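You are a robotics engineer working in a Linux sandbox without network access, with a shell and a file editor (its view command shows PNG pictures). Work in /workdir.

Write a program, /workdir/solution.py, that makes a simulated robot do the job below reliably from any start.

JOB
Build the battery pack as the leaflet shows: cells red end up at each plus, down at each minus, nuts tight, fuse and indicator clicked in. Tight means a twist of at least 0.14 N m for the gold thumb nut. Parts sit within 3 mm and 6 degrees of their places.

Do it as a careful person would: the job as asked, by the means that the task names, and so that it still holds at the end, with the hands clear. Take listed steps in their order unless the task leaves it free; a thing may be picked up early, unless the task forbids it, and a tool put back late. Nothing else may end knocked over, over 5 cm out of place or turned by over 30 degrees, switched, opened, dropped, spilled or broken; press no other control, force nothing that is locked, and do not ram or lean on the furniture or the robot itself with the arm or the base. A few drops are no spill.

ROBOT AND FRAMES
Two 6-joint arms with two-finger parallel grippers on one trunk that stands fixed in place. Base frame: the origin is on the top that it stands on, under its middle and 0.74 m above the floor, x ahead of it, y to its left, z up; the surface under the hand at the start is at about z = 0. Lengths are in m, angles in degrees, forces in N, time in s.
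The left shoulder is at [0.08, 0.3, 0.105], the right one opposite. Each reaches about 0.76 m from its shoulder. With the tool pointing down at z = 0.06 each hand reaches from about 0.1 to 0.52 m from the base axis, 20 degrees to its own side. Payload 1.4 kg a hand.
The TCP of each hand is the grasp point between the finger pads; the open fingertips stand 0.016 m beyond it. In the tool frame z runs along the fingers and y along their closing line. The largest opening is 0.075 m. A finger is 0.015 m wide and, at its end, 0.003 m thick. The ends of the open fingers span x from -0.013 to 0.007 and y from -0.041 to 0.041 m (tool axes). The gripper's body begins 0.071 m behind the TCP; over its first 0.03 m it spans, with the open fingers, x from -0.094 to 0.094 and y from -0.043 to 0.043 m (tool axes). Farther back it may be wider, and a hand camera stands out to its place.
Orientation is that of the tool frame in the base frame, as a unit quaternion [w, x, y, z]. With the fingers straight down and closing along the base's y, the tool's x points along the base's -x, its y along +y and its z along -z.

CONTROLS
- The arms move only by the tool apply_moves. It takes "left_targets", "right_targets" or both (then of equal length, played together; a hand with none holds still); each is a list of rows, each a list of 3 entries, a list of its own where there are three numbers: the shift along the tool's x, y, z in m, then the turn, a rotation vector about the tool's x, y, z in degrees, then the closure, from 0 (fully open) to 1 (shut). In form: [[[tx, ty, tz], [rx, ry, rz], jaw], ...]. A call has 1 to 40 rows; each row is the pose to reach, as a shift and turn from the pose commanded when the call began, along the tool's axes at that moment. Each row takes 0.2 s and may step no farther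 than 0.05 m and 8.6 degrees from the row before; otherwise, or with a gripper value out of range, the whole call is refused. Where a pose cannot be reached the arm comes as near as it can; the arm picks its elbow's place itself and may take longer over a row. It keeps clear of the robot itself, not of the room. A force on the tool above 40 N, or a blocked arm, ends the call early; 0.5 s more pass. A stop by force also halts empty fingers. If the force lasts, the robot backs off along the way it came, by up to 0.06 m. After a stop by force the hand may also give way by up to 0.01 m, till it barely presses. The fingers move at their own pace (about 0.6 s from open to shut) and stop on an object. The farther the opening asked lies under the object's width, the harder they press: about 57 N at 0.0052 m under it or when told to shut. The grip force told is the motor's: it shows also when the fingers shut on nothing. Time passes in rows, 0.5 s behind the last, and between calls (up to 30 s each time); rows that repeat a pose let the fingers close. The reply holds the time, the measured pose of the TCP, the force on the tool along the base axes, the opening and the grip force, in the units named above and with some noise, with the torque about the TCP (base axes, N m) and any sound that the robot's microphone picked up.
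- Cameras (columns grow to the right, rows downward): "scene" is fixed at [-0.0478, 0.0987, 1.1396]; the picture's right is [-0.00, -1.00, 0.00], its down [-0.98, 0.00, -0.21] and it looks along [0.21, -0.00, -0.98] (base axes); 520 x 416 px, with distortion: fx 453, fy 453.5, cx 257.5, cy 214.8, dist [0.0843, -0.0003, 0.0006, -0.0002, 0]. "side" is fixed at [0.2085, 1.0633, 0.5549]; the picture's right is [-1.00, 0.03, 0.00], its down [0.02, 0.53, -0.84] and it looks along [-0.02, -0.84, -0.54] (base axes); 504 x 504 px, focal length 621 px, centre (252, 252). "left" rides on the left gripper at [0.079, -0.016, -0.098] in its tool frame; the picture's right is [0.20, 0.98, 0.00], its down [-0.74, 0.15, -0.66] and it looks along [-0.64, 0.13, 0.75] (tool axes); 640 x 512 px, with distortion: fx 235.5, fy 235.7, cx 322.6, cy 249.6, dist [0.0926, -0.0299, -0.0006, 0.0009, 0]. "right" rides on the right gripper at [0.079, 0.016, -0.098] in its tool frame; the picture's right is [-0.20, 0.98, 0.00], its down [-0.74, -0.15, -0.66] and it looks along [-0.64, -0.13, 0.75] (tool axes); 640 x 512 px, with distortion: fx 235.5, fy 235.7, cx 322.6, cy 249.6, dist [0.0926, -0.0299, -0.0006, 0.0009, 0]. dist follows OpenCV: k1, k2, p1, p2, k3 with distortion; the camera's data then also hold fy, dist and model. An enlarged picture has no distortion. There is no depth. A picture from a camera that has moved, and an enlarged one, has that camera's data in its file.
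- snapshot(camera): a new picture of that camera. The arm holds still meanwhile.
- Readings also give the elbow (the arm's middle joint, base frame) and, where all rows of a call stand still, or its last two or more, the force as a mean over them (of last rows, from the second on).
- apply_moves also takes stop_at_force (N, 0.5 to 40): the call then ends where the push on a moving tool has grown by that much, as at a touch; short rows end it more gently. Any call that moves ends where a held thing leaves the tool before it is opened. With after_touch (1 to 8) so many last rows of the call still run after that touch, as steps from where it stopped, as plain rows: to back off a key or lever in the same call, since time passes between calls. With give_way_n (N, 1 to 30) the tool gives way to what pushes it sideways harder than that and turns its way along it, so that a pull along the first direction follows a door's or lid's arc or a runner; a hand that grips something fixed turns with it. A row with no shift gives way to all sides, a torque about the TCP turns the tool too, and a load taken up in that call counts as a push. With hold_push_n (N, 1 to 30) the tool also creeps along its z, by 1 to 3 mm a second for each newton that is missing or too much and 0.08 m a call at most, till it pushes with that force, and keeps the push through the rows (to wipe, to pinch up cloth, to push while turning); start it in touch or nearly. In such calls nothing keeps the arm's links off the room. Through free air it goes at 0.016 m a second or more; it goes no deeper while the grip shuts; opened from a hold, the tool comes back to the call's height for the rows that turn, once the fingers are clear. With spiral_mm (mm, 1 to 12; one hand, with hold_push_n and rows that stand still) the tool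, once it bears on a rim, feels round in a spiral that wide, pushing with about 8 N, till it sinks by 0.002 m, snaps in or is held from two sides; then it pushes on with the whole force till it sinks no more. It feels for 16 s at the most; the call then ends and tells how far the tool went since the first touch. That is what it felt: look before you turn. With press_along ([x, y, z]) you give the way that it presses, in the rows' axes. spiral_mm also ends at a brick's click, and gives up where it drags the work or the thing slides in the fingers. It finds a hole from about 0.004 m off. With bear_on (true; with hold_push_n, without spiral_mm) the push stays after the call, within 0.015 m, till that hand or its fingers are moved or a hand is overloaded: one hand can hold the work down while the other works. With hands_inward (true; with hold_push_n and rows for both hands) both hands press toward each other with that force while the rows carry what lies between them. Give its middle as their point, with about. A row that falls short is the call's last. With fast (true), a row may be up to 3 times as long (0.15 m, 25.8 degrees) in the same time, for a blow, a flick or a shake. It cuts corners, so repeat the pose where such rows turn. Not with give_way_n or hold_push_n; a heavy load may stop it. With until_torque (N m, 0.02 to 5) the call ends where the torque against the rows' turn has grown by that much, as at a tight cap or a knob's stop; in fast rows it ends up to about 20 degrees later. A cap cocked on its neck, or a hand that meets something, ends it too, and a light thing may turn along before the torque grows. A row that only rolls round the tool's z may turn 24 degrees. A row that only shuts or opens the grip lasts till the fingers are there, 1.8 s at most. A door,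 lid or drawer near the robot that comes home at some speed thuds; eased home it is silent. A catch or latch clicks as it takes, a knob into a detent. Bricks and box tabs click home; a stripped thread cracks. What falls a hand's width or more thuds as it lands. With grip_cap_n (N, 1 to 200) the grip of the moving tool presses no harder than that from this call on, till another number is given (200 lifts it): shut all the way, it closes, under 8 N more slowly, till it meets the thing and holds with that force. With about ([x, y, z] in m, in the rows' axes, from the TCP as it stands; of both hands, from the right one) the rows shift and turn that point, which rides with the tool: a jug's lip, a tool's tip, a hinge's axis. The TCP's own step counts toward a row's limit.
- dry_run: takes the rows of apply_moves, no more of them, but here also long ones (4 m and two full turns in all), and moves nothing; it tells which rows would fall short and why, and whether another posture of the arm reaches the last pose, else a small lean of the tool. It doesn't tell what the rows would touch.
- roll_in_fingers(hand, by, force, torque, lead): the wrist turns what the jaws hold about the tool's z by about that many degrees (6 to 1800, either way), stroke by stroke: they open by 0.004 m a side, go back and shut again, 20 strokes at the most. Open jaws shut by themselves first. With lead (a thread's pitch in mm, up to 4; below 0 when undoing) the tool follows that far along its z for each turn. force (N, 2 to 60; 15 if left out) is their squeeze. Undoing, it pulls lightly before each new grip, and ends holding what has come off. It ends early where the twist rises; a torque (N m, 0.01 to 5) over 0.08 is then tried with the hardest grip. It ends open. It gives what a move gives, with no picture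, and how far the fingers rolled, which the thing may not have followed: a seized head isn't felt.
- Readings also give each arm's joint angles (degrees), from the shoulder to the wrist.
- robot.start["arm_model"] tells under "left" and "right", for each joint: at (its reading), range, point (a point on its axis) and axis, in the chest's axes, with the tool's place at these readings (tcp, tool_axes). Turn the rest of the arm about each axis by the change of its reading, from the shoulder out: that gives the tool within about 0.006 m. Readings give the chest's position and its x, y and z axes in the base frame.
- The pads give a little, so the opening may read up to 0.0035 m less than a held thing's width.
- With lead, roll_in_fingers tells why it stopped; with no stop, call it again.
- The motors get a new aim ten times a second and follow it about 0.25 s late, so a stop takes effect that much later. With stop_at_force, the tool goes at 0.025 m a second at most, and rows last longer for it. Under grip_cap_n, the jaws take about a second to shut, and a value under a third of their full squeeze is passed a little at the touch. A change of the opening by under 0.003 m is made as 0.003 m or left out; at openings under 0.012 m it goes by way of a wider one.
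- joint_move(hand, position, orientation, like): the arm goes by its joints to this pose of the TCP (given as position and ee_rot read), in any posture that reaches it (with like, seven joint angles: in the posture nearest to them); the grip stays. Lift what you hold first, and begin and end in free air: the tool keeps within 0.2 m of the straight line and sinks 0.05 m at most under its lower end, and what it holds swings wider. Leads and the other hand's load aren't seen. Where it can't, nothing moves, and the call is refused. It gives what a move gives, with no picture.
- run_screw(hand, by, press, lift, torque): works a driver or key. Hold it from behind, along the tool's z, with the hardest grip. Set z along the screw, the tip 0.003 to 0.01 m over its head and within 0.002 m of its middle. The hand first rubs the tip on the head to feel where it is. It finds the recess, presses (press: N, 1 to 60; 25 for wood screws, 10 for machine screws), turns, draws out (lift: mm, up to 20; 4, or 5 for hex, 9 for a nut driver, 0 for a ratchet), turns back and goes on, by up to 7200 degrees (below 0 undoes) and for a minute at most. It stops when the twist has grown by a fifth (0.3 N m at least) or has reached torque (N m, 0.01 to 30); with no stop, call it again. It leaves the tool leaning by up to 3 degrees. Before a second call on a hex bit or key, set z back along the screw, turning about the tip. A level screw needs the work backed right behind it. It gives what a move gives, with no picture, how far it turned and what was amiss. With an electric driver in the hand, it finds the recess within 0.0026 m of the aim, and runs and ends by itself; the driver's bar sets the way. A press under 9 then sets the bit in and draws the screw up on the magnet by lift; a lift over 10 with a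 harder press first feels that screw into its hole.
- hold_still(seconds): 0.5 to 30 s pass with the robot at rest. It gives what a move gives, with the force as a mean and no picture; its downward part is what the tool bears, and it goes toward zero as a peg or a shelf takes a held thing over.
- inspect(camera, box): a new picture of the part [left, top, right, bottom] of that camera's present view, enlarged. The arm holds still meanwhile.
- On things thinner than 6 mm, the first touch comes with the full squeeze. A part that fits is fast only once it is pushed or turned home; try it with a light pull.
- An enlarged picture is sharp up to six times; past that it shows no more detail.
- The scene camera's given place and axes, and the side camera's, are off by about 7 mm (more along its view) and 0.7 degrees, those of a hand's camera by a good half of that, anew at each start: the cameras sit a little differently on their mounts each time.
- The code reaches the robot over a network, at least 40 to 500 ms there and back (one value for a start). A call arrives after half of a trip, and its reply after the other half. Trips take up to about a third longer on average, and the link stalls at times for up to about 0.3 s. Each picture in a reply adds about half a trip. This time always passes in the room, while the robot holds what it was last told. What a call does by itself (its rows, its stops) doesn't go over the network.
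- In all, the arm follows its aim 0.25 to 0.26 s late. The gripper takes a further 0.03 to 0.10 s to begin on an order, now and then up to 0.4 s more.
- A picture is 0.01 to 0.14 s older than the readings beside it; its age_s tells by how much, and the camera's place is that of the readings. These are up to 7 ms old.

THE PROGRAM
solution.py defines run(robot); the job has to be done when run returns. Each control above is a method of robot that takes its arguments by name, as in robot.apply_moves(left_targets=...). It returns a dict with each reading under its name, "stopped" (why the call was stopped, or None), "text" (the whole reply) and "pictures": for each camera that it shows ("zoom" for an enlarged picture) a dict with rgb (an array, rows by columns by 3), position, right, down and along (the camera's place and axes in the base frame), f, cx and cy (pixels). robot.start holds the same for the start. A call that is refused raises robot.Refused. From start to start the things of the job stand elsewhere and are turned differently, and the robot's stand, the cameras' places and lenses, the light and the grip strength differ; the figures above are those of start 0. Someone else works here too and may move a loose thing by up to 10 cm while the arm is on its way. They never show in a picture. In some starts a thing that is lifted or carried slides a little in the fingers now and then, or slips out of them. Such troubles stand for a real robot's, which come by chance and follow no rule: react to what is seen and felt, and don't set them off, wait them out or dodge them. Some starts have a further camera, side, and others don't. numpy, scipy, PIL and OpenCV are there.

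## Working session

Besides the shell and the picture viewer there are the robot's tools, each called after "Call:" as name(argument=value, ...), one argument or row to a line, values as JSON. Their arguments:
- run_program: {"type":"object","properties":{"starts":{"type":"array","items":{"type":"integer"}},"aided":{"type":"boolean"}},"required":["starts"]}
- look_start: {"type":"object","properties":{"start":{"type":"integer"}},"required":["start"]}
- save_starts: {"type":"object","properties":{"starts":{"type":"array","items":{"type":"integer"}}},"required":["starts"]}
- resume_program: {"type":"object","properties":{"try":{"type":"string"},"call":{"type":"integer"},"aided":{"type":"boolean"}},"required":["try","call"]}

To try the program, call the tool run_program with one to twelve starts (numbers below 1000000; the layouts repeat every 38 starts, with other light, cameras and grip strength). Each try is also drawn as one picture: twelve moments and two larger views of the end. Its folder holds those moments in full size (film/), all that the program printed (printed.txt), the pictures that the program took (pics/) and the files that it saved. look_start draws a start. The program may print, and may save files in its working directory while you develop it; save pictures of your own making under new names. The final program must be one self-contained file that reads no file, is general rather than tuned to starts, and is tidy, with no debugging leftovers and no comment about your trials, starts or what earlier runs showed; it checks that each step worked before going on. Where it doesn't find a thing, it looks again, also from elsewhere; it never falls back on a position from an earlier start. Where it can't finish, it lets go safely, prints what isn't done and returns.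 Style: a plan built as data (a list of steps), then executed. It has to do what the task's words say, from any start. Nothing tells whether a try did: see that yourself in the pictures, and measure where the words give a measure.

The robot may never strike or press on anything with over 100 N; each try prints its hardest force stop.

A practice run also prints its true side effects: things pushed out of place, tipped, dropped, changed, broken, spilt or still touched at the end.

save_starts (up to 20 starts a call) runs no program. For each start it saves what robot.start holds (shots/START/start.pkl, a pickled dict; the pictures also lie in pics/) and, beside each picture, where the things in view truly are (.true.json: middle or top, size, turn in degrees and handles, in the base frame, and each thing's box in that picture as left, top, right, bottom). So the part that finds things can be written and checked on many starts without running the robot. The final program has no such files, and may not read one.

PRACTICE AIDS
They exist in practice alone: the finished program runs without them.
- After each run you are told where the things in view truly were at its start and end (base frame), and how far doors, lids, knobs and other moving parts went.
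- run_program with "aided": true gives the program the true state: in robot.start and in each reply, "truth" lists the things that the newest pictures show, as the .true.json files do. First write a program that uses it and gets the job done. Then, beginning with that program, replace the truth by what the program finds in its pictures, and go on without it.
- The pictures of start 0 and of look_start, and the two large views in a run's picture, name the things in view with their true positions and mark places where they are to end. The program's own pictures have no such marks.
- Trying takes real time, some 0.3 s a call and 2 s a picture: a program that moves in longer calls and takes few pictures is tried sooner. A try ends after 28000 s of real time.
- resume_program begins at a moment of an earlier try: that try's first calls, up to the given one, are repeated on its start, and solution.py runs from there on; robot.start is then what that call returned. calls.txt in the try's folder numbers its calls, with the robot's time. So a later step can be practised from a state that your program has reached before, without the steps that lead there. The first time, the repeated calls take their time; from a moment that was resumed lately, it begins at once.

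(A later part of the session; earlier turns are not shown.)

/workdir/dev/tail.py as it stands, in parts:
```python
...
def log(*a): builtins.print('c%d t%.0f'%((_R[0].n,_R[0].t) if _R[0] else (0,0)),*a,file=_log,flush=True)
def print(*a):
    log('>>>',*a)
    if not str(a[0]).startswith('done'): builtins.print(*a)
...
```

```bash
cd /workdir && sed -n '/STEP 5/,/STEP 6/p' runs/056_start133/log.txt | grep -v -E 'find|pack|creep' | cut -c1-170 | head -100
```

```text
c390 t433 STEP 5 cell red end down at minus 3 real 512
c390 t433   plan cell [ 239.56 -310.46    4.08] R+0@53~L+165@11  7.2 6s
c395 t443     look r cel 0.92/122 d0.3 a0.1
c398 t445     look r cel 0.91/125 d0.2 a0.1
c400 t447     gripped w 17.0 F 55
c402 t449     look r cel 1.00/109 d0.8 a0.7
c402 t449   plan cell [ 237.6  -309.7    33.57] R+0@52~L+150@10  7.0 7s
c405 t456     look r cel 0.99/108 d0.0 a0.1
c408 t459     look l cel 0.99/125 d1.2 a0.1
c412 t462     look l cel 0.93/138 d0.4 a0.1
c417 t467     gripped w 17.0 F 56
c420 t470     look l cel 0.87/139 d0.6 a0.3
c420 t470   plan cell [375.15 113.32 157.38] L+141@10  1.1 3s
c425 t480     look l cel 0.86/141 d0.0 a0.1
c426 t480     look l cel 0.87/71 d0.0 a0.0; bas 0.83/280 d2.2 a0.3; cel 0.00/0 d0.0 a0.0
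c434 t489     look l cel 0.81/33 d15.6 a1.3; bas 0.79/138 d0.9 a0.1; cel 0.00/0 d0.0 a0.0
c434 t489     doubt 36.4 4.05 F [ 0.1 -0.3  0.6]
c437 t495     look r cel 0.40/64 d0.0 a0.0; bas 0.84/683 d2.3 a0.3; cel 0.43/31 d0.0 a0.0; cel 0.47/34 d0.0 a0.0; cel 0.98/47 d0.1 a0.0
c438 t495     look r cel 0.39/74 d0.0 a0.0; bas 0.92/604 d0.1 a0.0; cel 0.42/32 d0.0 a0.0; cel 0.46/35 d0.0 a0.0; cel 0.97/44 d0.0 a0.0
c441 t499     look r cel 0.45/106 d0.0 a0.0; bas 0.86/562 d2.4 a0.4; cel 1.00/27 d0.1 a0.0
c442 t499     look r cel 0.41/70 d0.0 a0.0; bas 0.84/439 d0.1 a0.0; cel 1.00/22 d0.0 a0.0
c459 t514     look r cel 0.69/62 d11.7 a7.5; bas 0.87/413 d0.3 a0.1; cel 1.00/23 d0.0 a0.0
c459 t514     seen 7.4 6.22 F [0.  1.1 1.7]
c463 t518     look l cel 0.44/25 d0.0 a0.0; bas 0.89/106 d0.2 a0.0; cel 0.00/0 d0.0 a0.0
c463 t518     doubt 23.3 2.30 F [ 0.3 -1.   0.1]
c470 t524     look r cel 0.79/95 d1.8 a3.5; bas 0.87/462 d0.2 a0.0; cel 1.00/23 d0.0 a0.0
c470 t524     seen 23.4 4.61 F [-1.5  2.6  6.2]
c474 t527     look l cel 0.00/0 d0.0 a0.0; bas 0.98/152 d0.3 a0.1; cel 0.00/0 d0.0 a0.0
c474 t527     doubt 23.2 1.31 F [ 1.4 -2.1  1.5]
c481 t533     look r cel 0.58/99 d0.0 a0.0; bas 0.86/464 d0.2 a0.0; cel 1.00/21 d0.0 a0.0
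c481 t533     seen 22.6 4.26 F [-0.9  0.7  4.3]
c485 t537     look l cel 0.00/0 d0.0 a0.0; bas 0.99/158 d0.4 a0.1; cel 0.00/0 d0.0 a0.0
c485 t537     doubt 25.4 1.30 F [ 1.2 -1.5  1. ]
c493 t543     look r cel 0.57/99 d0.0 a0.0; bas 0.86/466 d0.1 a0.0; cel 1.00/21 d0.0 a0.0
c493 t543     seen 23.1 4.72 F [0.1 1.1 4.6]
c497 t547     look l cel 0.00/0 d0.0 a0.0; bas 0.98/152 d0.3 a0.1; cel 0.00/0 d0.0 a0.0
c497 t547     doubt 24.5 1.30 F [ 0.2 -1.1  0.4]
c505 t554     look r cel 0.57/95 d0.0 a0.0; bas 0.87/461 d0.1 a0.0; cel 1.00/22 d0.0 a0.0
c505 t554     seen 23.2 4.43 F [-0.6  0.8  5.6]
c509 t557     look l cel 0.00/0 d0.0 a0.0; bas 0.99/156 d0.3 a0.0; cel 0.00/0 d0.0 a0.0
c509 t557     doubt 24.9 1.30 F [ 0.  -0.9  0.4]
c517 t564     look r cel 0.66/96 d1.6 a0.7; bas 0.86/458 d0.1 a0.0; cel 1.00/22 d0.0 a0.0
c517 t564     seen 24.3 5.81 F [-0.5  0.8  7.4]
c521 t567     look l cel 0.00/0 d0.0 a0.0; bas 0.98/150 d0.3 a0.0; cel 0.00/0 d0.0 a0.0
c521 t567     doubt 24.5 1.08 F [ 0.7 -3.4  0.9]
c529 t574     look r cel 0.56/97 d0.0 a0.0; bas 0.87/457 d0.1 a0.0; cel 1.00/20 d0.0 a0.0
c529 t574     seen 24.0 5.58 F [-1.8  0.9  4.8]
c533 t578     look l cel 0.46/14 d0.0 a0.0; bas 0.97/158 d0.6 a0.1; cel 0.00/0 d0.0 a0.0
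c533 t578     doubt 25.0 1.08 F [ 1.3 -2.7  0.2]
c541 t584     look r cel 0.54/91 d0.0 a0.0; bas 0.88/455 d0.1 a0.0; cel 1.00/18 d0.0 a0.0
c541 t584     seen 24.2 6.61 F [0.3 0.9 3. ]
c542 t588 >>> cell red end down at minus 3: the cell does not go in
c545 t592   plan cell [208.5  -61.81 146.44] L+138@19  4.4 2s
c550 t597     look l cel 0.82/128 d15.7 a2.3
c551 t597     look l cel 0.84/62 d0.2 a0.1; bas 0.90/288 d0.4 a0.0; cel 0.00/0 d0.0 a0.0
c558 t606     look l cel 0.80/30 d15.9 a2.9; bas 0.98/170 d0.5 a0.1; cel 0.00/0 d0.0 a0.0
c558 t606     doubt 36.4 4.37 F [ 0.   1.3 -1. ]
c561 t611     look r cel 0.31/73 d0.0 a0.0; bas 0.87/642 d1.1 a0.2; cel 0.32/31 d0.0 a0.0; cel 0.42/39 d0.0 a0.0; cel 0.98/59 d0.1 a0.0
c562 t611     look r cel 0.25/78 d0.0 a0.0; bas 0.87/476 d0.1 a0.0; cel 0.35/36 d0.0 a0.0; cel 0.46/45 d0.0 a0.0; cel 1.00/62 d0.0 a0.0
c565 t617     look r cel 0.79/35 d4.0 a2.8; bas 0.94/320 d3.0 a0.4; cel 0.94/45 d0.1 a0.0
c566 t617     look r cel 0.94/67 d1.8 a2.1; bas 0.85/483 d0.3 a0.0; cel 0.00/0 d0.0 a0.0
c577 t628     look r cel 0.93/65 d0.9 a0.9; bas 0.87/427 d0.1 a0.0; cel 0.00/0 d0.0 a0.0
c577 t628     seen 24.0 3.53 F [-1.9  1.7  4.9]
c581 t632     look l cel 0.00/0 d0.0 a0.0; bas 0.99/153 d1.8 a0.3; cel 0.00/0 d0.0 a0.0
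c581 t632     doubt 23.1 0.47 F [ 0.2 -0.3 -0.3]
c596 t644     look r cel 0.84/47 d2.7 a1.5; bas 0.88/371 d0.2 a0.0; cel 0.00/0 d0.0 a0.0
c596 t644     seen 11.0 3.49 F [ 0.9 -0.3  0. ]
c600 t648     look l cel 0.82/44 d14.1 a10.4; bas 0.94/184 d0.1 a0.1; cel 0.00/0 d0.0 a0.0
c600 t648     doubt 10.0 1.49 F [ 0.7 -0.9  0.4]
c601 t650     down 8.2 6.77 F [-0.9  1.3  3.7]
c602 t651     down 8.0 6.88 F [-0.1  1.   5.2]
c603 t651     look r cel 0.91/68 d9.1 a10.5; bas 0.78/421 d0.2 a0.0; cel 0.58/30 d0.0 a0.0; cel 0.00/0 d0.0 a0.0
c603 t651     seen 16.2 4.82 F [-0.1  1.   5.2]
c607 t655     look l cel 0.91/19 d0.0 a0.0; bas 0.99/166 d0.9 a0.1; cel 0.00/0 d0.0 a0.0
c607 t655     doubt 20.4 0.96 F [ 0.2 -1.1 -0.2]
c615 t662     look r cel 0.87/45 d1.0 a0.6; bas 0.83/389 d0.1 a0.0; cel 0.00/0 d0.0 a0.0
c615 t662     seen 13.2 1.29 F [-0.8  0.4 -1.1]
c619 t666     look l cel 0.92/27 d12.3 a1.3; bas 0.99/155 d0.4 a0.1; cel 0.00/0 d0.0 a0.0
c619 t666     doubt 34.9 4.39 F [ 0.7 -1.5  0. ]
c630 t676     look r cel 0.82/46 d7.3 a2.3; bas 0.88/362 d0.1 a0.0; cel 0.00/0 d0.0 a0.0
c630 t676     seen 11.1 3.98 F [-1.6 -0.1  0.6]
c634 t680     look l cel 0.80/37 d12.5 a12.5; bas 0.96/184 d0.4 a0.0; cel 0.00/0 d0.0 a0.0
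c634 t680     doubt 9.9 2.25 F [-0.2 -0.5  0.3]
c635 t683     down 0.9 5.79 F [ 0.   1.3 -0.2]
c636 t683     look r cel 1.00/14 d0.0 a0.0; bas 0.83/344 d0.0 a0.0; cel 0.00/0 d0.0 a0.0
c636 t683     seen 0.9 5.79 F [ 0.   1.3 -0.2]
c639 t687     look r cel 0.86/21 d0.0 a0.0; bas 0.86/398 d0.1 a0.0; cel 0.00/0 d0.0 a0.0
c642 t690     look l cel 0.98/67 d1.3 a0.3; bas 0.96/444 d0.6 a0.1; cel 0.00/0 d0.0 a0.0
c642 t690     home 0.1 0.23 F [ 0.4 -1.5  0.7]
c642 t690 >>> done: cell red end down at minus 3
c642 t690 STEP 6 spacer over the cells real 821
```

```bash
cd /workdir && export OMP_NUM_THREADS=1; R=runs/056_start133; python3 dev/mont.py view/m.png 3 0.8 $R/v0425.jpg $R/v0426.jpg $R/v0434.jpg $R/v0438.jpg $R/v0442.jpg $R/v0470.jpg; sed -n '/def measure/,/^    def [a-z_]*(self, side/p' src/g_eyes.py | head -60; grep -n -A14 'def shows' src/*.py
```

```text
    def measure(self, view, thing, doubts):
        """Find a thing in a picture; if it isn't where it was, allow in turn for the doubts about it."""
        best = None
        for k, doubt in enumerate(doubts):
            fit = self.fit(view, thing, doubt)
            if best is None or fit.score > best[0].score + 0.04:
                best = (fit, k)
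            if fit.score > FINE_FIT:
                break
        fit, k = best
        if shows(fit, thing):
            for doubt in doubts if fit.score > FINE_FIT else doubts[:k + 1]:
                if self.belief.surprise(self.relation(view, thing), fit) > 4.5:
                    thing.loosen(doubt)
            self.learn(view, thing, fit)
        return fit

    def follow_pack(self, view, little, more):
        """If the pack as a whole has gone by more than a little, learn roughly where to."""
        base, *riders = self.bench.pack()
        near = self.fit(view, base, little, riders)
        if near.score < FINE_FIT:
            far = self.fit(view, base, more, riders)
            if far.count >= 100 and far.score > max(near.score + 0.1, SURE_FIT):
                base.loosen(more)
                self.learn(view, base, Fit(far.T, far.information / 20, far.pull / 20))

    def check_fingers(self, arm):
        """Find where a hand's camera sits, from the fingers in its picture; True if they were seen well."""
        hand = hand_shape(arm.side, arm.opening)
        view = self.close_up(arm.side, carry(arm.pose, [[0, -0.055, -0.012], [0, 0.055, -0.012], [0, 0, 0.02]]))
        tips = Shape(hand.solids[:4] + [block(-20, 0, -70, -36, 90, 140, "none")])

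        def relation():
            return arm.camera.frame().inverse() @ arm.frame()

        fit = fit_shape(view, tips, relation().T, self.belief.spread(relation()))
        if fit.score > SURE_FIT:
            self.belief.learn(relation, tempered(fit, Shape(hand.solids[:2])))
        return fit.score > SURE_FIT

    def vantage(self, arm, things, unlike=()):
        """Readings from which an arm's camera sees things well, and from another side than the places unlike."""
        bench, lens, other = self.bench, self.lenses[arm.side], self.bench.other(arm)
        points = corners_of(things)
        middle = (points.min(0) + points.max(0)) / 2
        q = bench.rng.uniform([-100, -45, 50, 0, 45, -110], [100, 55, 140, 84, 135, 110], (40000, 6))
        tools = arm.posture(q)[1]
        cameras = tools @ arm.camera.T
        local = spread_over(inv(cameras), middle + np.ptp(points, axis=0) * BOX_CORNERS)
        uv = lens.pixels(local.reshape(-1, 3)).reshape(len(q), -1, 2)
        rays = cameras[:, :3, 3] - middle
        far = np.linalg.norm(rays, axis=1)
        merit = np.log(np.minimum(far, 0.2) / np.maximum(far, 0.2)) - np.abs(q - arm.q).max(1) / 400 - np.abs(rays[:, 2] / far - 0.65)
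        for place in unlike:
            merit += np.log(np.minimum(np.linalg.norm(np.cross(rays, unit(place - middle)), axis=1) / far, 0.9))
        useful = ((local[..., 2].min(1) > 0.06) & lens.within(uv, 25).all(1) & (uv[..., 1].max(1) < ABOVE_FINGERS)
                  & (tools[:, 2, 3] > 0.11) & (arm.chain.room(q) > 4))
        order = np.flatnonzero(useful)[np.argsort(-merit[useful])][:240]
        order = order[bench.own_room(arm, q[order], arm.opening) > 0.022] if len(order) else order
src/g_eyes.py:18:def shows(fit, thing):
src/g_eyes.py-19-    return fit.count >= 25 and fit.score >= (FAINT_FIT if thing.faint else GOOD_FIT)
src/g_eyes.py-20-
src/g_eyes.py-21-
src/g_eyes.py-22-def joined(thing, riders):
src/g_eyes.py-23-    """The shape of a thing together with the parts that are fitted to it."""
src/g_eyes.py-24-    return Shape(thing.shape.solids + [Solid(carry(inv(thing.pose) @ rider.pose, solid.corners) / MM, solid.cue)
src/g_eyes.py-25-                                       for rider in riders for solid in rider.shape.solids], thing.shape.marks)
src/g_eyes.py-26-
src/g_eyes.py-27-
src/g_eyes.py-28-def tempered(fit, shape):
src/g_eyes.py-29-    """A fit with the trust taken out that small errors of the shape and the lens don't allow."""
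src/g_eyes.py-30-    ray = carry(fit.T, shape.middle)
src/g_eyes.py-31-    ray_own = fit.T[:3, :3].T @ unit(ray)
src/g_eyes.py-32-    floor = spread_of(0.1, 0.06 + 0.006 / shape.radius)
```

View /workdir/view/m.png

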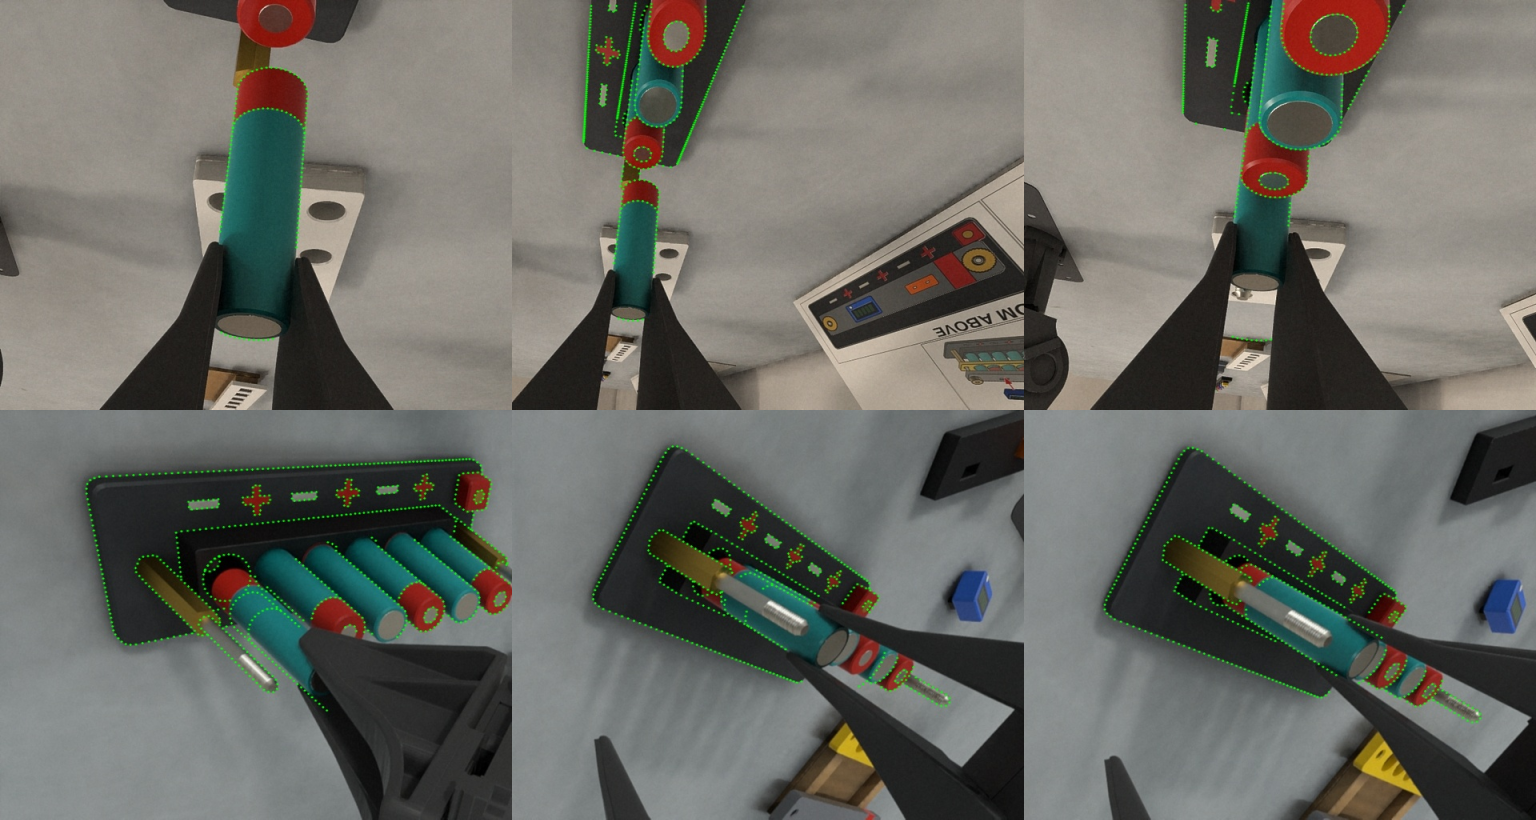

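```bash
cd /workdir && ls runs/056_start133/m0[456]*; python3 - <<'E'
import re,glob
for r in sorted(glob.glob('/workdir/runs/05[356]_*/log.txt')):
    for l in open(r):
        if ' look ' not in l: continue
        for m in re.finditer(r'(\w{3}) ([\d.]+)/(\d+) d([\d.]+) a([\d.]+)',l):
            k,s,c,d,a=m.group(1),*map(float,m.groups()[1:])
            if (d>3.5 and c<80) or d>6: print(r.split('/')[3],l.split()[0],m.group(0))
E
```

```text
runs/056_start133/m0434_cel.pkl
runs/056_start133/m0437_cel.pkl
runs/056_start133/m0438_cel.pkl
runs/056_start133/m0441_cel.pkl
runs/056_start133/m0442_cel.pkl
runs/056_start133/m0459_cel.pkl
runs/056_start133/m0463_cel.pkl
runs/056_start133/m0481_cel.pkl
runs/056_start133/m0493_cel.pkl
runs/056_start133/m0505_cel.pkl
runs/056_start133/m0529_cel.pkl
runs/056_start133/m0541_cel.pkl
runs/056_start133/m0551_cel.pkl
runs/056_start133/m0558_cel.pkl
runs/056_start133/m0561_cel.pkl
runs/056_start133/m0562_cel.pkl
runs/056_start133/m0566_cel.pkl
runs/056_start133/m0603_cel.pkl
runs/056_start133/m0607_cel.pkl
runs/056_start133/m0639_cel.pkl
053_start49 c34 bas 0.93/1040 d18.9 a3.3
053_start49 c43 bas 0.87/946 d6.5 a2.7
053_start49 c46 bas 0.92/924 d15.3 a2.2
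053_start49 c263 cel 0.71/46 d4.4 a9.8
053_start49 c330 cel 0.84/32 d5.0 a2.1
053_start51 c34 bas 0.89/842 d10.8 a1.7
053_start51 c37 bas 0.75/791 d8.8 a1.7
053_start51 c45 bas 0.88/693 d14.1 a4.3
053_start51 c53 cel 0.93/155 d6.4 a0.8
053_start51 c169 cel 0.91/133 d8.5 a0.4
053_start51 c193 cel 0.68/50 d4.8 a2.1
053_start51 c196 cel 0.95/63 d5.2 a1.5
053_start51 c316 spa 0.99/386 d7.2 a0.4
053_start53 c34 bas 0.83/917 d24.6 a4.2
053_start53 c37 bas 0.83/685 d8.4 a0.3
053_start53 c44 bas 0.83/610 d12.6 a3.7
053_start53 c47 bas 0.92/921 d9.4 a1.0
053_start53 c162 cel 0.93/160 d7.7 a0.4
053_start53 c264 cel 0.60/52 d6.9 a10.6
053_start53 c268 cel 0.71/42 d8.7 a5.4
053_start53 c349 cel 0.85/38 d5.1 a0.9
053_start53 c1296 fus 0.92/52 d4.5 a2.7
053_start54 c34 bas 0.91/896 d35.5 a6.0
053_start54 c38 bas 0.95/1043 d6.7 a0.4
053_start54 c44 bas 0.91/683 d8.4 a1.9
053_start54 c48 bas 0.94/837 d7.9 a1.2
053_start54 c53 cel 0.88/125 d6.3 a0.5
053_start54 c202 cel 0.66/34 d6.7 a16.2
053_start54 c206 cel 0.94/66 d5.5 a15.0
053_start55 c34 bas 0.84/985 d18.4 a2.1
053_start55 c43 bas 0.90/973 d7.3 a1.0
053_start55 c246 cel 0.73/52 d4.6 a10.1
053_start55 c258 cel 0.82/55 d4.5 a6.7
053_start59 c34 bas 0.89/781 d15.4 a7.0
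053_start59 c38 bas 0.86/790 d12.2 a1.7
053_start59 c44 bas 0.86/822 d17.9 a3.9
053_start59 c187 cel 0.68/47 d4.6 a14.4
053_start59 c306 cel 0.78/37 d5.8 a1.9
053_start59 c723 nut 0.90/63 d4.0 a3.3
053_start59 c756 bri 0.99/75 d4.3 a3.7
053_start61 c34 bas 0.92/1000 d18.0 a2.8
053_start61 c37 bas 0.91/910 d12.7 a1.6
053_start61 c43 bas 0.90/783 d7.6 a1.2
053_start61 c46 bas 0.84/979 d7.1 a1.5
053_start61 c112 cel 0.92/57 d5.5 a1.0
053_start61 c314 cel 0.70/45 d6.9 a1.5
053_start61 c321 cel 0.96/44 d5.9 a3.8
053_start61 c401 cel 0.83/42 d5.7 a9.8
053_start61 c834 nut 0.66/25 d5.3 a1.6
053_start61 c1865 fus 0.72/64 d3.8 a0.2
053_start61 c1874 fus 0.85/67 d4.1 a1.3
053_start61 c1876 fus 0.76/57 d3.6 a0.8
053_start64 c61 bas 0.87/831 d33.9 a6.2
053_start64 c64 bas 0.91/673 d14.2 a2.0
053_start64 c70 bas 0.90/783 d34.9 a4.7
053_start64 c73 bas 0.86/862 d17.9 a2.8
053_start64 c196 cel 0.90/141 d7.2 a0.4
053_start64 c223 cel 0.63/53 d7.0 a10.5
053_start64 c231 cel 0.73/63 d7.6 a9.6
053_start64 c348 cel 0.84/25 d8.8 a1.0
053_start65 c43 bas 0.86/728 d16.1 a3.3
053_start65 c46 bas 0.85/749 d6.1 a0.7
053_start65 c53 bas 0.77/844 d7.7 a2.4
053_start65 c210 cel 0.69/35 d6.6 a9.2
053_start65 c214 cel 0.96/77 d6.3 a8.4
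053_start66 c34 bas 0.92/815 d17.0 a4.4
053_start66 c44 bas 0.92/962 d11.1 a4.7
053_start66 c48 bas 0.93/757 d6.9 a0.3
053_start66 c180 cel 0.85/39 d6.2 a6.8
053_start66 c184 cel 0.98/63 d5.5 a6.7
053_start66 c280 cel 0.81/34 d8.9 a12.6
053_start66 c284 cel 0.95/65 d7.9 a11.7
053_start67 c34 bas 0.91/1008 d13.1 a1.1
053_start67 c43 bas 0.88/887 d12.2 a2.9
053_start67 c46 bas 0.87/684 d16.0 a3.0
053_start67 c1231 nut 0.81/44 d5.0 a1.2
053_start67 c1233 bas 0.98/38 d5.2 a0.7
053_start70 c34 bas 0.93/967 d7.1 a4.3
053_start70 c44 bas 0.94/942 d20.1 a2.7
053_start70 c129 cel 0.95/67 d5.3 a0.9
053_start70 c154 cel 0.92/114 d10.3 a0.4
055_start61 c34 bas 0.92/993 d18.0 a2.8
055_start61 c37 bas 0.83/941 d8.5 a1.1
055_start61 c43 bas 0.90/782 d7.3 a1.2
055_start61 c46 bas 0.85/979 d7.6 a1.5
055_start61 c120 cel 0.93/59 d3.9 a1.0
055_start61 c720 nut 0.90/67 d11.1 a8.5
055_start61 c1739 fus 0.74/41 d3.7 a1.0
055_start66 c34 bas 0.91/815 d17.7 a4.5
055_start66 c45 bas 0.91/968 d11.2 a4.7
055_start66 c49 bas 0.93/761 d6.7 a0.3
055_start66 c245 cel 0.77/28 d9.5 a1.8
055_start66 c250 cel 0.92/65 d7.2 a2.3
055_start66 c298 cel 0.81/36 d10.1 a3.3
055_start66 c303 cel 0.96/80 d9.7 a3.1
055_start70 c34 bas 0.92/973 d6.9 a4.3
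055_start70 c45 bas 0.94/941 d20.1 a2.6
055_start72 c34 bas 0.89/923 d10.4 a4.1
055_start72 c45 bas 0.86/731 d32.6 a5.8
055_start72 c199 cel 0.82/39 d6.1 a8.1
055_start72 c204 cel 0.96/74 d4.4 a7.6
055_start72 c219 cel 0.85/41 d5.6 a7.5
055_start72 c223 cel 0.95/70 d6.3 a7.5
055_start72 c227 cel 0.81/34 d5.2 a0.9
055_start72 c233 cel 0.75/76 d5.4 a1.0
055_start72 c236 cel 0.88/37 d4.8 a2.4
055_start72 c242 cel 0.96/69 d4.3 a2.3
055_start72 c299 cel 0.72/37 d6.9 a10.1
055_start72 c302 cel 0.96/78 d6.2 a9.3
055_start74 c34 bas 0.87/822 d22.1 a4.3
055_start74 c37 bas 0.78/656 d6.3 a0.2
055_start74 c43 bas 0.93/729 d7.6 a4.2
055_start74 c46 bas 0.91/767 d12.3 a1.2
055_start74 c206 cel 0.66/36 d6.9 a21.1
055_start74 c210 cel 0.94/108 d6.3 a20.4
055_start74 c264 cel 0.63/28 d5.2 a1.2
055_start74 c269 cel 0.93/65 d3.9 a1.7
055_start74 c332 cel 0.86/29 d4.3 a4.4
055_start75 c52 bas 0.93/930 d41.3 a5.1
055_start75 c63 bas 0.93/797 d17.0 a6.4
055_start75 c66 bas 0.93/1113 d6.8 a2.4
055_start75 c185 cel 0.83/131 d6.3 a1.0
055_start76 c34 bas 0.91/718 d21.3 a2.8
055_start76 c45 bas 0.79/809 d24.2 a7.1
055_start78 c34 bas 0.89/842 d11.3 a3.1
055_start78 c45 bas 0.82/956 d8.3 a2.6
055_start78 c381 cel 0.84/38 d4.6 a0.4
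055_start78 c386 cel 0.97/69 d4.3 a0.6
055_start81 c34 bas 0.91/879 d11.0 a0.7
055_start81 c45 bas 0.78/877 d29.8 a5.3
055_start81 c51 cel 0.85/116 d10.1 a0.6
055_start81 c230 cel 0.64/37 d7.0 a4.3
055_start81 c233 cel 0.66/30 d4.0 a4.3
055_start85 c34 bas 0.88/692 d9.3 a5.7
055_start85 c37 bas 0.79/706 d8.8 a1.4
055_start85 c45 bas 0.95/717 d24.0 a2.9
055_start85 c160 cel 1.00/121 d6.2 a0.4
055_start88 c34 bas 0.91/819 d13.1 a1.9
055_start88 c43 bas 0.90/865 d6.6 a2.3
055_start94 c45 bas 0.90/813 d9.5 a1.0
055_start94 c185 cel 0.86/37 d4.6 a3.2
055_start94 c188 cel 0.96/66 d4.1 a2.4
056_start115 c34 bas 0.94/774 d9.2 a1.6
056_start115 c43 bas 0.90/628 d22.9 a3.2
056_start115 c46 bas 0.82/969 d8.8 a0.9
056_start115 c1194 fus 1.00/52 d6.1 a1.1
056_start118 c34 bas 0.82/955 d6.4 a1.9
056_start118 c43 bas 0.83/982 d17.6 a5.5
056_start118 c46 bas 0.86/758 d6.2 a0.3
056_start120 c34 bas 0.89/862 d23.9 a5.2
056_start120 c43 bas 0.90/995 d12.1 a2.2
056_start120 c187 cel 0.68/26 d16.4 a3.6
056_start120 c222 cel 0.88/35 d14.9 a4.8
056_start120 c328 cel 0.83/47 d4.4 a1.7
056_start121 c34 bas 0.89/865 d11.8 a2.9
056_start121 c45 bas 0.82/922 d12.7 a4.2
056_start121 c351 cel 0.89/28 d4.8 a1.0
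056_start122 c34 bas 0.86/669 d7.0 a1.3
056_start122 c43 bas 0.91/633 d12.4 a3.9
056_start122 c226 cel 0.65/41 d4.6 a2.1
056_start122 c231 cel 0.96/63 d4.5 a1.6
056_start122 c1204 fus 1.00/61 d3.8 a0.8
056_start124 c52 bas 0.88/617 d47.9 a6.5
056_start124 c57 bas 0.94/907 d8.4 a0.9
056_start124 c65 bas 0.89/945 d19.1 a2.8
056_start124 c68 bas 0.81/905 d12.9 a1.3
056_start124 c73 cel 0.90/131 d6.6 a0.8
056_start124 c179 cel 0.90/116 d10.0 a3.4
056_start124 c327 cel 0.71/28 d9.1 a2.0
056_start128 c34 bas 0.86/922 d7.2 a3.7
056_start128 c39 bas 0.83/759 d6.9 a2.0
056_start128 c47 bas 0.93/742 d8.8 a0.3
056_start128 c301 cel 0.75/32 d9.7 a3.4
056_start133 c34 bas 0.88/864 d13.5 a3.7
056_start133 c43 bas 0.87/946 d21.0 a3.7
056_start133 c371 cel 0.69/53 d5.0 a15.7
056_start133 c379 cel 0.74/73 d6.1 a12.2
056_start133 c434 cel 0.81/33 d15.6 a1.3
056_start133 c459 cel 0.69/62 d11.7 a7.5
056_start133 c550 cel 0.82/128 d15.7 a2.3
056_start133 c558 cel 0.80/30 d15.9 a2.9
056_start133 c565 cel 0.79/35 d4.0 a2.8
056_start133 c600 cel 0.82/44 d14.1 a10.4
056_start133 c603 cel 0.91/68 d9.1 a10.5
056_start133 c619 cel 0.92/27 d12.3 a1.3
056_start133 c630 cel 0.82/46 d7.3 a2.3
056_start133 c634 cel 0.80/37 d12.5 a12.5
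056_start136 c34 bas 0.94/884 d26.9 a4.5
056_start136 c37 bas 0.91/896 d7.4 a0.8
056_start136 c47 bas 0.83/745 d32.7 a4.2
056_start136 c52 bas 0.90/844 d14.6 a1.6
056_start136 c199 cel 0.67/42 d6.0 a3.2
056_start136 c204 cel 0.93/70 d6.4 a3.0
056_start136 c275 cel 0.82/36 d5.2 a2.9
056_start136 c280 cel 0.95/76 d5.0 a3.1
056_start138 c34 bas 0.85/633 d9.9 a2.6
056_start138 c47 bas 0.90/1000 d10.8 a2.7
056_start138 c244 cel 0.86/39 d5.6 a8.5
056_start138 c247 cel 0.97/72 d4.8 a8.1
056_start138 c303 cel 0.78/39 d10.1 a3.5
056_start138 c306 cel 0.96/79 d8.9 a3.5
056_start147 c34 bas 0.93/1079 d17.5 a1.1
056_start147 c45 bas 0.77/788 d12.8 a3.1
056_start147 c48 bas 0.89/846 d8.6 a0.9
056_start147 c247 cel 0.63/39 d5.0 a13.4
056_start147 c252 cel 0.97/77 d3.6 a12.9
056_start147 c305 cel 0.87/30 d7.9 a13.2
056_start147 c310 cel 0.93/55 d6.9 a12.7
056_start149 c34 bas 0.95/802 d14.0 a1.2
056_start149 c45 bas 0.82/729 d19.2 a6.0
056_start149 c49 bas 0.90/645 d11.0 a2.9
```

```bash
cd /workdir && sed -n 1,17p src/g_eyes.py; sed -n '/^class Fit/,$p' src/b_sight.py | head -150
```

```text
import itertools

from f_bench import *

# ------------------------------------------------------------------ looking

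FINEST = 5000.0
FAINT_FIT, GOOD_FIT, SURE_FIT, FINE_FIT = 0.42, 0.6, 0.7, 0.8
ABOVE_FINGERS = 240
LARGE = 0.05
BOX_CORNERS = np.array(list(itertools.product((-0.5, 0.5), repeat=3)))


def corners_of(things):
    return np.vstack([carry(thing.pose, thing.shape.corners) for thing in things])


class Fit:
    """A shape's pose in a camera's frame, what the picture tells of it, and how well it matched."""

    def __init__(self, T, information=np.zeros((6, 6)), pull=np.zeros(6), score=0.0, count=0):
        self.T, self.information, self.pull, self.score, self.count = T, information, pull, score, count


class Fitter:
    """Lays a shape's outlines on a picture's edges, from a guess with the covariance spread."""

    def __init__(self, view, shape, guess, spread, others=()):
        self.view, self.shape, self.guess, self.spread, self.others = view, shape, guess, spread, others
        self.prior = np.linalg.inv(spread)
        self.rng = np.random.default_rng(0)

    def scatter(self, T, scale, count):
        """Random nudges of the pose T, how well each suits the picture, and how each moves the outline's pixels."""
        view = self.view
        p, normal, cue = outlines(view, self.shape, T, self.others, spacing=6)
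        if len(p) < 8:
            return np.zeros((1, 6)), np.zeros(1), np.zeros((1, 1, 2))
        thin = slice(None, None, 1 + len(p) // 160)
        p, normal, cue = p[thin], normal[thin], cue[thin]
        uv, slopes = picture_slopes(view, T, p)
        trials = self.rng.standard_normal((count, 6)) @ np.linalg.cholesky(self.spread).T * scale
        trials[0] = 0
        at = np.swapaxes(slopes @ trials.T, 1, 2)
        depth = float(np.clip(rms(at) / 3, 2.0, math.sqrt(max(np.linalg.eigvalsh(np.cov(uv.T))[0], 16)) / 2))
        shrink = depth / 2
        small = cv2.resize(view.smooth, None, fx=1 / shrink, fy=1 / shrink, interpolation=cv2.INTER_AREA)
        log = np.log(small + 12)
        inner, outer = (sample(log, (at + (uv + side * depth * normal)[:, None] + 0.5) / shrink - 0.5)
                        for side in (-1, 1))
        total = trials + offset(self.guess, T)
        return trials, np.tanh(cue_match(inner, outer, cue)).mean(0) - 0.003 * ((total @ self.prior) * total).sum(1), at

    def search(self, T, scale, count, keep=1):
        """The best of many random poses round T, and how many pixels they were spread over."""
        trials, merit, at = self.scatter(T, scale, count)
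        best, loose = [], rms(at)
        for k in np.argsort(-merit)[:60]:
            if len(best) < keep and merit[k] > 0.7 * merit.max() and all(rms(at[:, k] - at[:, j]) > 0.6 * loose for j in best):
                best.append(k)
        return [nudge(T, trials[k]) for k in best or [0]], loose

    def polish(self, T, widths):
        prior = block_diag(self.prior, EDGE_SWELL ** -2)
        swell = 0.0
        for width in widths:
            p, normal, cue = outlines(self.view, self.shape, T, self.others)
            if len(p) < 10:
                return Fit(self.guess)
            uv, slopes = picture_slopes(self.view, T, p)
            J = np.c_[np.einsum("ni,nij->nj", normal, slopes), np.ones(len(p))]
            strength, place = edges_along(self.view, uv, normal, cue, int(3 * width) + 1)
            step, rows, behind = np.r_[np.zeros(6), swell], np.arange(len(p)), np.r_[offset(self.guess, T), 0]
            for _ in range(4):
                like = strength * np.exp(-0.5 * ((place - (J @ step)[:, None]) / width) ** 2)
                best = like.argmax(1)
                weight = like[rows, best]
                information = (J.T * weight) @ J * EDGE_TRUST
                pull = (J.T * weight) @ place[rows, best] * EDGE_TRUST
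                step = np.linalg.solve(information + prior, pull - prior @ behind)
            T, swell = nudge(T, step[:6]), step[6]
        share = information[:6, 6] / (information[6, 6] + prior[6, 6])
        return Fit(T, information[:6, :6] - np.outer(share, information[:6, 6]), (pull - information @ step)[:6],
                   float(np.minimum(weight / 0.5, 1).mean()), len(p))

    def fit(self):
        starts, loose = self.search(self.guess, 1.3, 1500, keep=3)
        fits = []
        for T in starts if loose > 2.5 else [self.guess]:
            scale, left = 1.3, loose
            while left > 6:
                scale, left = scale * 0.45, left * 0.45
                T = self.search(T, scale, 500)[0][0]
            fits.append(self.polish(T, np.geomspace(np.clip(loose / 2, 3, 14), 1.2, 3 if loose < 6 else 7)))
            if fits[-1].score > 0.9:
                break
        return max(fits, key=lambda fit: fit.score)


def fit_shape(view, shape, guess, spread, others=()):
    return Fitter(view, shape, guess, spread, others).fit()
```

```bash
cd /workdir && ls dev/; cat dev/ld.py; sed -n '/^def cue_match/,/^def edges_along/p' src/b_sight.py; sed -n '/^def outlines/,/^def /p' src/b_sight.py | head -70; sed -n '/^class Mark/,/^class Shape/p' src/b_sight.py; sed -n '/    def hiders_for/,/    def measure/p' src/g_eyes.py
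```

```text
__pycache__
an1.py
armdata.pkl
armfit.py
armfit2.py
armfit3.py
armfit4.py
basefits.pkl
build.py
bundle.py
drv.py
ed.py
fnd.py
fric.py
fric2.py
fusetab.py
fv.py
g_base.pkl
geo.py
geo2.py
geo3.py
geo4.py
geo5.py
kin0.py
ld.py
lies.py
lint.py
mont.py
nutx.py
off.py
opt.py
plans.py
pole.pkl
pole.py
pole2.py
probe3.py
rect.py
rough.py
selfc.py
selfd.py
selfe.py
selff.py
short.py
stiff.py
survey.py
survey2.py
t1.py
t2.py
t3.py
t4.py
tail.py
twists.py
why.py
xl2.py
xlib.py
import sys,os,types,pickle
os.chdir('/tmp')
src=open('/workdir/solution.py').read()
M=types.ModuleType('M'); sys.modules['M']=M; exec(compile(src,'solution.py','exec'),M.__dict__)
globals().update({k:v for k,v in M.__dict__.items() if not k.startswith('__') and k!='print'})
os.chdir('/workdir')
class R:
    n=0;t=0
def job(path): return M.load(path,R())
def cue_match(inner, outer, cue):
    """How well the log colours on both sides of outline points (first axis) suit their cues."""
    kinds = np.array([CUES[c] for c in cue], np.float32)
    full = kinds[:, 3:]
    gold, orange = ((np.asarray(cue) == name)[:, None] for name in ("gold", "orange"))

    def value(log):
        tint = np.einsum("nkc,nc->nk", log, kinds[:, :3])
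        shine = gold + orange * np.clip(5 * tint - 0.75, 0, 1)
        return np.clip(tint + shine * 10 * np.maximum(log[..., 0] - GLARE, 0), -full, full)

    match, plain = value(inner) - value(outer), ~kinds.any(1)
    match[plain] = np.linalg.norm((inner - outer)[plain], axis=2) * 1.5
    return match / 0.5


def sample(image, uv):
    uv = uv.astype(np.float32)
    return cv2.remap(image, uv[..., 0], uv[..., 1], cv2.INTER_LINEAR, borderMode=cv2.BORDER_REPLICATE)


def edges_along(view, uv, normal, cue, reach):
def outlines(view, shape, T, others=(), spacing=5.0):
    """The shape's visible outline points at the pose T (camera frame).

    Gives the points (shape's frame), the outward normals in the picture and the cues."""
    eye = inv(T)[:3, 3]
    found = []

    def add(loop, cue, own=None, through=None, depth=None):
        uv = view.pixels(carry(T, loop))
        p, d = along_outline(loop, uv, spacing)
        if through is not None:
            keep = seen_through(eye, p, through)
            p, d = p[keep], d[keep]
        area = np.sum(uv[:, 0] * np.roll(uv[:, 1], -1) - uv[:, 1] * np.roll(uv[:, 0], -1))
        near = np.ones(len(p)) if depth is None else (depth[0] - eye) @ depth[1] / ((p - eye) @ depth[1])
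        found.append((p, d * np.sign(area), [cue] * len(p), np.full(len(p), -1 if own is None else own), near))

    for k, solid in enumerate(shape.solids):
        local = carry(T, solid.corners)
        if solid.cue != "none" and local[:, 2].min() > 0.01:
            flat_uv = (local[:, :2] / local[:, 2:]).astype(np.float32)
            add(solid.corners[cv2.convexHull(flat_uv * 1000, returnPoints=False)[:, 0]], solid.cue, own=k)
    for mark in shape.marks:
        if unit(eye - mark.outline[0]) @ mark.normal > 0.15 and carry(T, mark.outline)[:, 2].min() > 0.01:
            if mark.window is None:
                add(mark.outline, mark.cue)
            else:
                add(mark.outline, mark.cue, through=mark.window, depth=(mark.window[0], mark.normal))
                add(mark.window, mark.cue, through=mark.outline)
    if not found:
        return np.zeros((0, 3)), np.zeros((0, 2)), np.array([], str)
    p, d, cue, own, near = (np.concatenate([f[i] for f in found]) for i in range(5))
    local = carry(T, p)
    keep = view.within(view.pixels(local), 3)
    reach = np.linalg.norm(p - eye, axis=1)
    for k, solid in enumerate(shape.solids):
        hit, first = solid.crossing(eye, p)
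        hidden = hit & (first < near - np.where(own < 0, 0.003, 0.0003) / reach)
        keep &= (own == k) | ~(hidden | (hit & (own >= 0) & (cue == solid.cue)))
    for other, where, grow in others:
        back = inv(where)
        there = carry(back, local)
        for solid in other.solids:
            hit, first = solid.crossing(back[:3, 3], there, grow)
            keep &= ~(hit & (first < near + grow / reach))
    p, d, cue, local = p[keep], d[keep], cue[keep], local[keep]
    ahead = local + d @ T[:3, :3].T * (1e-4 / np.linalg.norm(d, axis=1, keepdims=True))
    t = view.pixels(ahead) - view.pixels(local)
    t /= np.maximum(np.linalg.norm(t, axis=1, keepdims=True), 1e-9)
    return p, np.c_[t[:, 1], -t[:, 0]], cue


def cue_match(inner, outer, cue):
class Mark:
    """A flat outline on a thing (mm, anticlockwise from outside), maybe seen through a window."""

    def __init__(self, outline, cue, window=None):
        self.outline = np.asarray(outline, float) * MM
        self.cue = cue
        self.window = None if window is None else np.asarray(window, float) * MM
        spokes = self.outline - self.outline.mean(0)
        self.normal = unit(np.cross(spokes, np.roll(spokes, -1, 0)).sum(0))


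class Shape:
    def hiders_for(self, name, things):
        back = inv(self.cameras[name].pose)
        return [(shape, back @ T, grow) for shape, T, grow in self.hiders(things, self.bench.arms, name)]

    def relation(self, view, thing):
        return self.cameras[view.name].frame().inverse() @ thing.frame()

    def fit(self, view, thing, doubt, riders=()):
        frame, shape = self.relation(view, thing), joined(thing, riders)
        return tempered(fit_shape(view, shape, frame.T, self.belief.spread(frame) + doubt,
                                  self.hiders_for(view.name, [thing, *riders])), shape)

    def learn(self, view, thing, fit):
        self.belief.learn(lambda: self.relation(view, thing), fit)
        view.pose = self.cameras[view.name].pose

    def measure(self, view, thing, doubts):
```

```bash
cd /workdir && cat dev/why.py; sed -n '/^CUES/,/^$/p' src/b_sight.py; sed -n '/^def edges_along/,/^def picture_slopes/p' src/b_sight.py | head -40
```

```text
from off import *
def why(b,th,top=6):
    out=[]
    for a in b.arms:
        for g in th.kind.grips:
            best=None
            for tw in th.kind.twins:
                h=Hold(a,g,th.pose,tw,0); q=a.readings_for(np.array([raised(h.tool,z) for z in (0,.012,.026,.035)])); jr=a.chain.room(q).min()
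                if jr<-6: continue
                r={'self/table':b.room(a,q,in_mm(h.opening),[]).min()}
                if r['self/table']<-.02: continue
                nm=['pole','clutter']+[t.kind.name for t in b.things]
                for n,o in zip(nm,b.obstacles()):
                    x=b.room(a,q,in_mm(h.opening),[o]).min()
                    if x<r['self/table']-1e-6: r[n]=x
                k=min(r,key=r.get); J,T=a.posture(q); low=(spread_over(T,hand_skin(a.side,in_mm(h.opening))[0])[...,2]-hand_skin(a.side,in_mm(h.opening))[1]).min()
                sc=min(jr-2,r[k]*1000+1.2)
                if best is None or sc>best[0]: best=(sc,'%s joint %.0f(%d) %s %.1f (table %.1f)'%(name(h),jr,np.minimum(q-a.chain.limits[:,0],a.chain.limits[:,1]-q).min(0).argmin(),k,r[k]*1000,low*1000))
            if best: out.append(best)
    for s,t in sorted(out,reverse=True)[:top]: print('   ',t)
if __name__=='__main__':
  kind={k.name:k for k in KN.values()}[sys.argv[1]]
  for n in map(int,sys.argv[2:]):
    j=Job(Fake(n)); b=j.bench; fill(b,truth(n))
    for k in (CELL,SPACER,BRIDGE)+((NUT,) if kind is not NUT else ())+((FUSE,) if kind is INDICATOR else ()): b.things=[t for t in b.things if t.kind is not k]
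    for th in b.all_of(kind):
        print(n,th.pose[:3,3]*1000,'yaw %.0f tilt %.0f'%(yaw_of(th.pose),angle(th.pose[:3,2],Z)),[(t.kind.name,(carry(inv(flat(*th.pose[:2,3],0,yaw_of(th.pose))),t.pose[:3,3])*1000).round()[:2]) for t in b.things if t is not th and gap(t.pose,th.pose)[0]<.12]); why(b,th,5)
CUES = {"red": (1.3, -1.3, 0, 1.3), "teal": (-1.4, 1.4, 0, 1.1), "yellow": (0.6, 0.6, -1.2, 1.5),
        "gold": (0.2, 2.2, -2.4, 1.6), "orange": (1.1, 0, -1.1, 1.3), "blue": (-1.1, 0, 1.1, 0.9),
        "hole": (-0.6, -0.6, 1.2, 1.5), "glass": (1.1, 0, -1.1, 0.9), "dark": (-0.9, -0.9, -0.9, 99),
        "bright": (0.9, 0.9, 0.9, 99), "any": (0, 0, 0, 0), "none": (0, 0, 0, 0)}
GLARE = math.log(218 + 12)
EDGE_TRUST = 0.3
EDGE_SWELL = 0.6

def edges_along(view, uv, normal, cue, reach):
    """The strengths and exact places of the right kind of edges, pixel by pixel along each normal."""
    colour = sample(view.smooth, uv[:, None] + normal[:, None] * np.arange(-reach - 4, reach + 5)[None, :, None])
    slope = np.linalg.norm(colour[:, 4:-2] - colour[:, 2:-4], axis=2)
    log = np.log(colour + 12)
    left, mid, right = slope[:, :-2], slope[:, 1:-1], slope[:, 2:]
    peak = (mid >= left) & (mid > right)
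    strength = np.clip(cue_match(log[:, 2:-6], log[:, 6:-2], cue), 0, 1) * mid / (mid + 8) * peak
    return strength, np.arange(-reach, reach + 1) + 0.5 * (right - left) / np.maximum(2 * mid - left - right, 1e-6) * peak


def picture_slopes(view, T, p):
```

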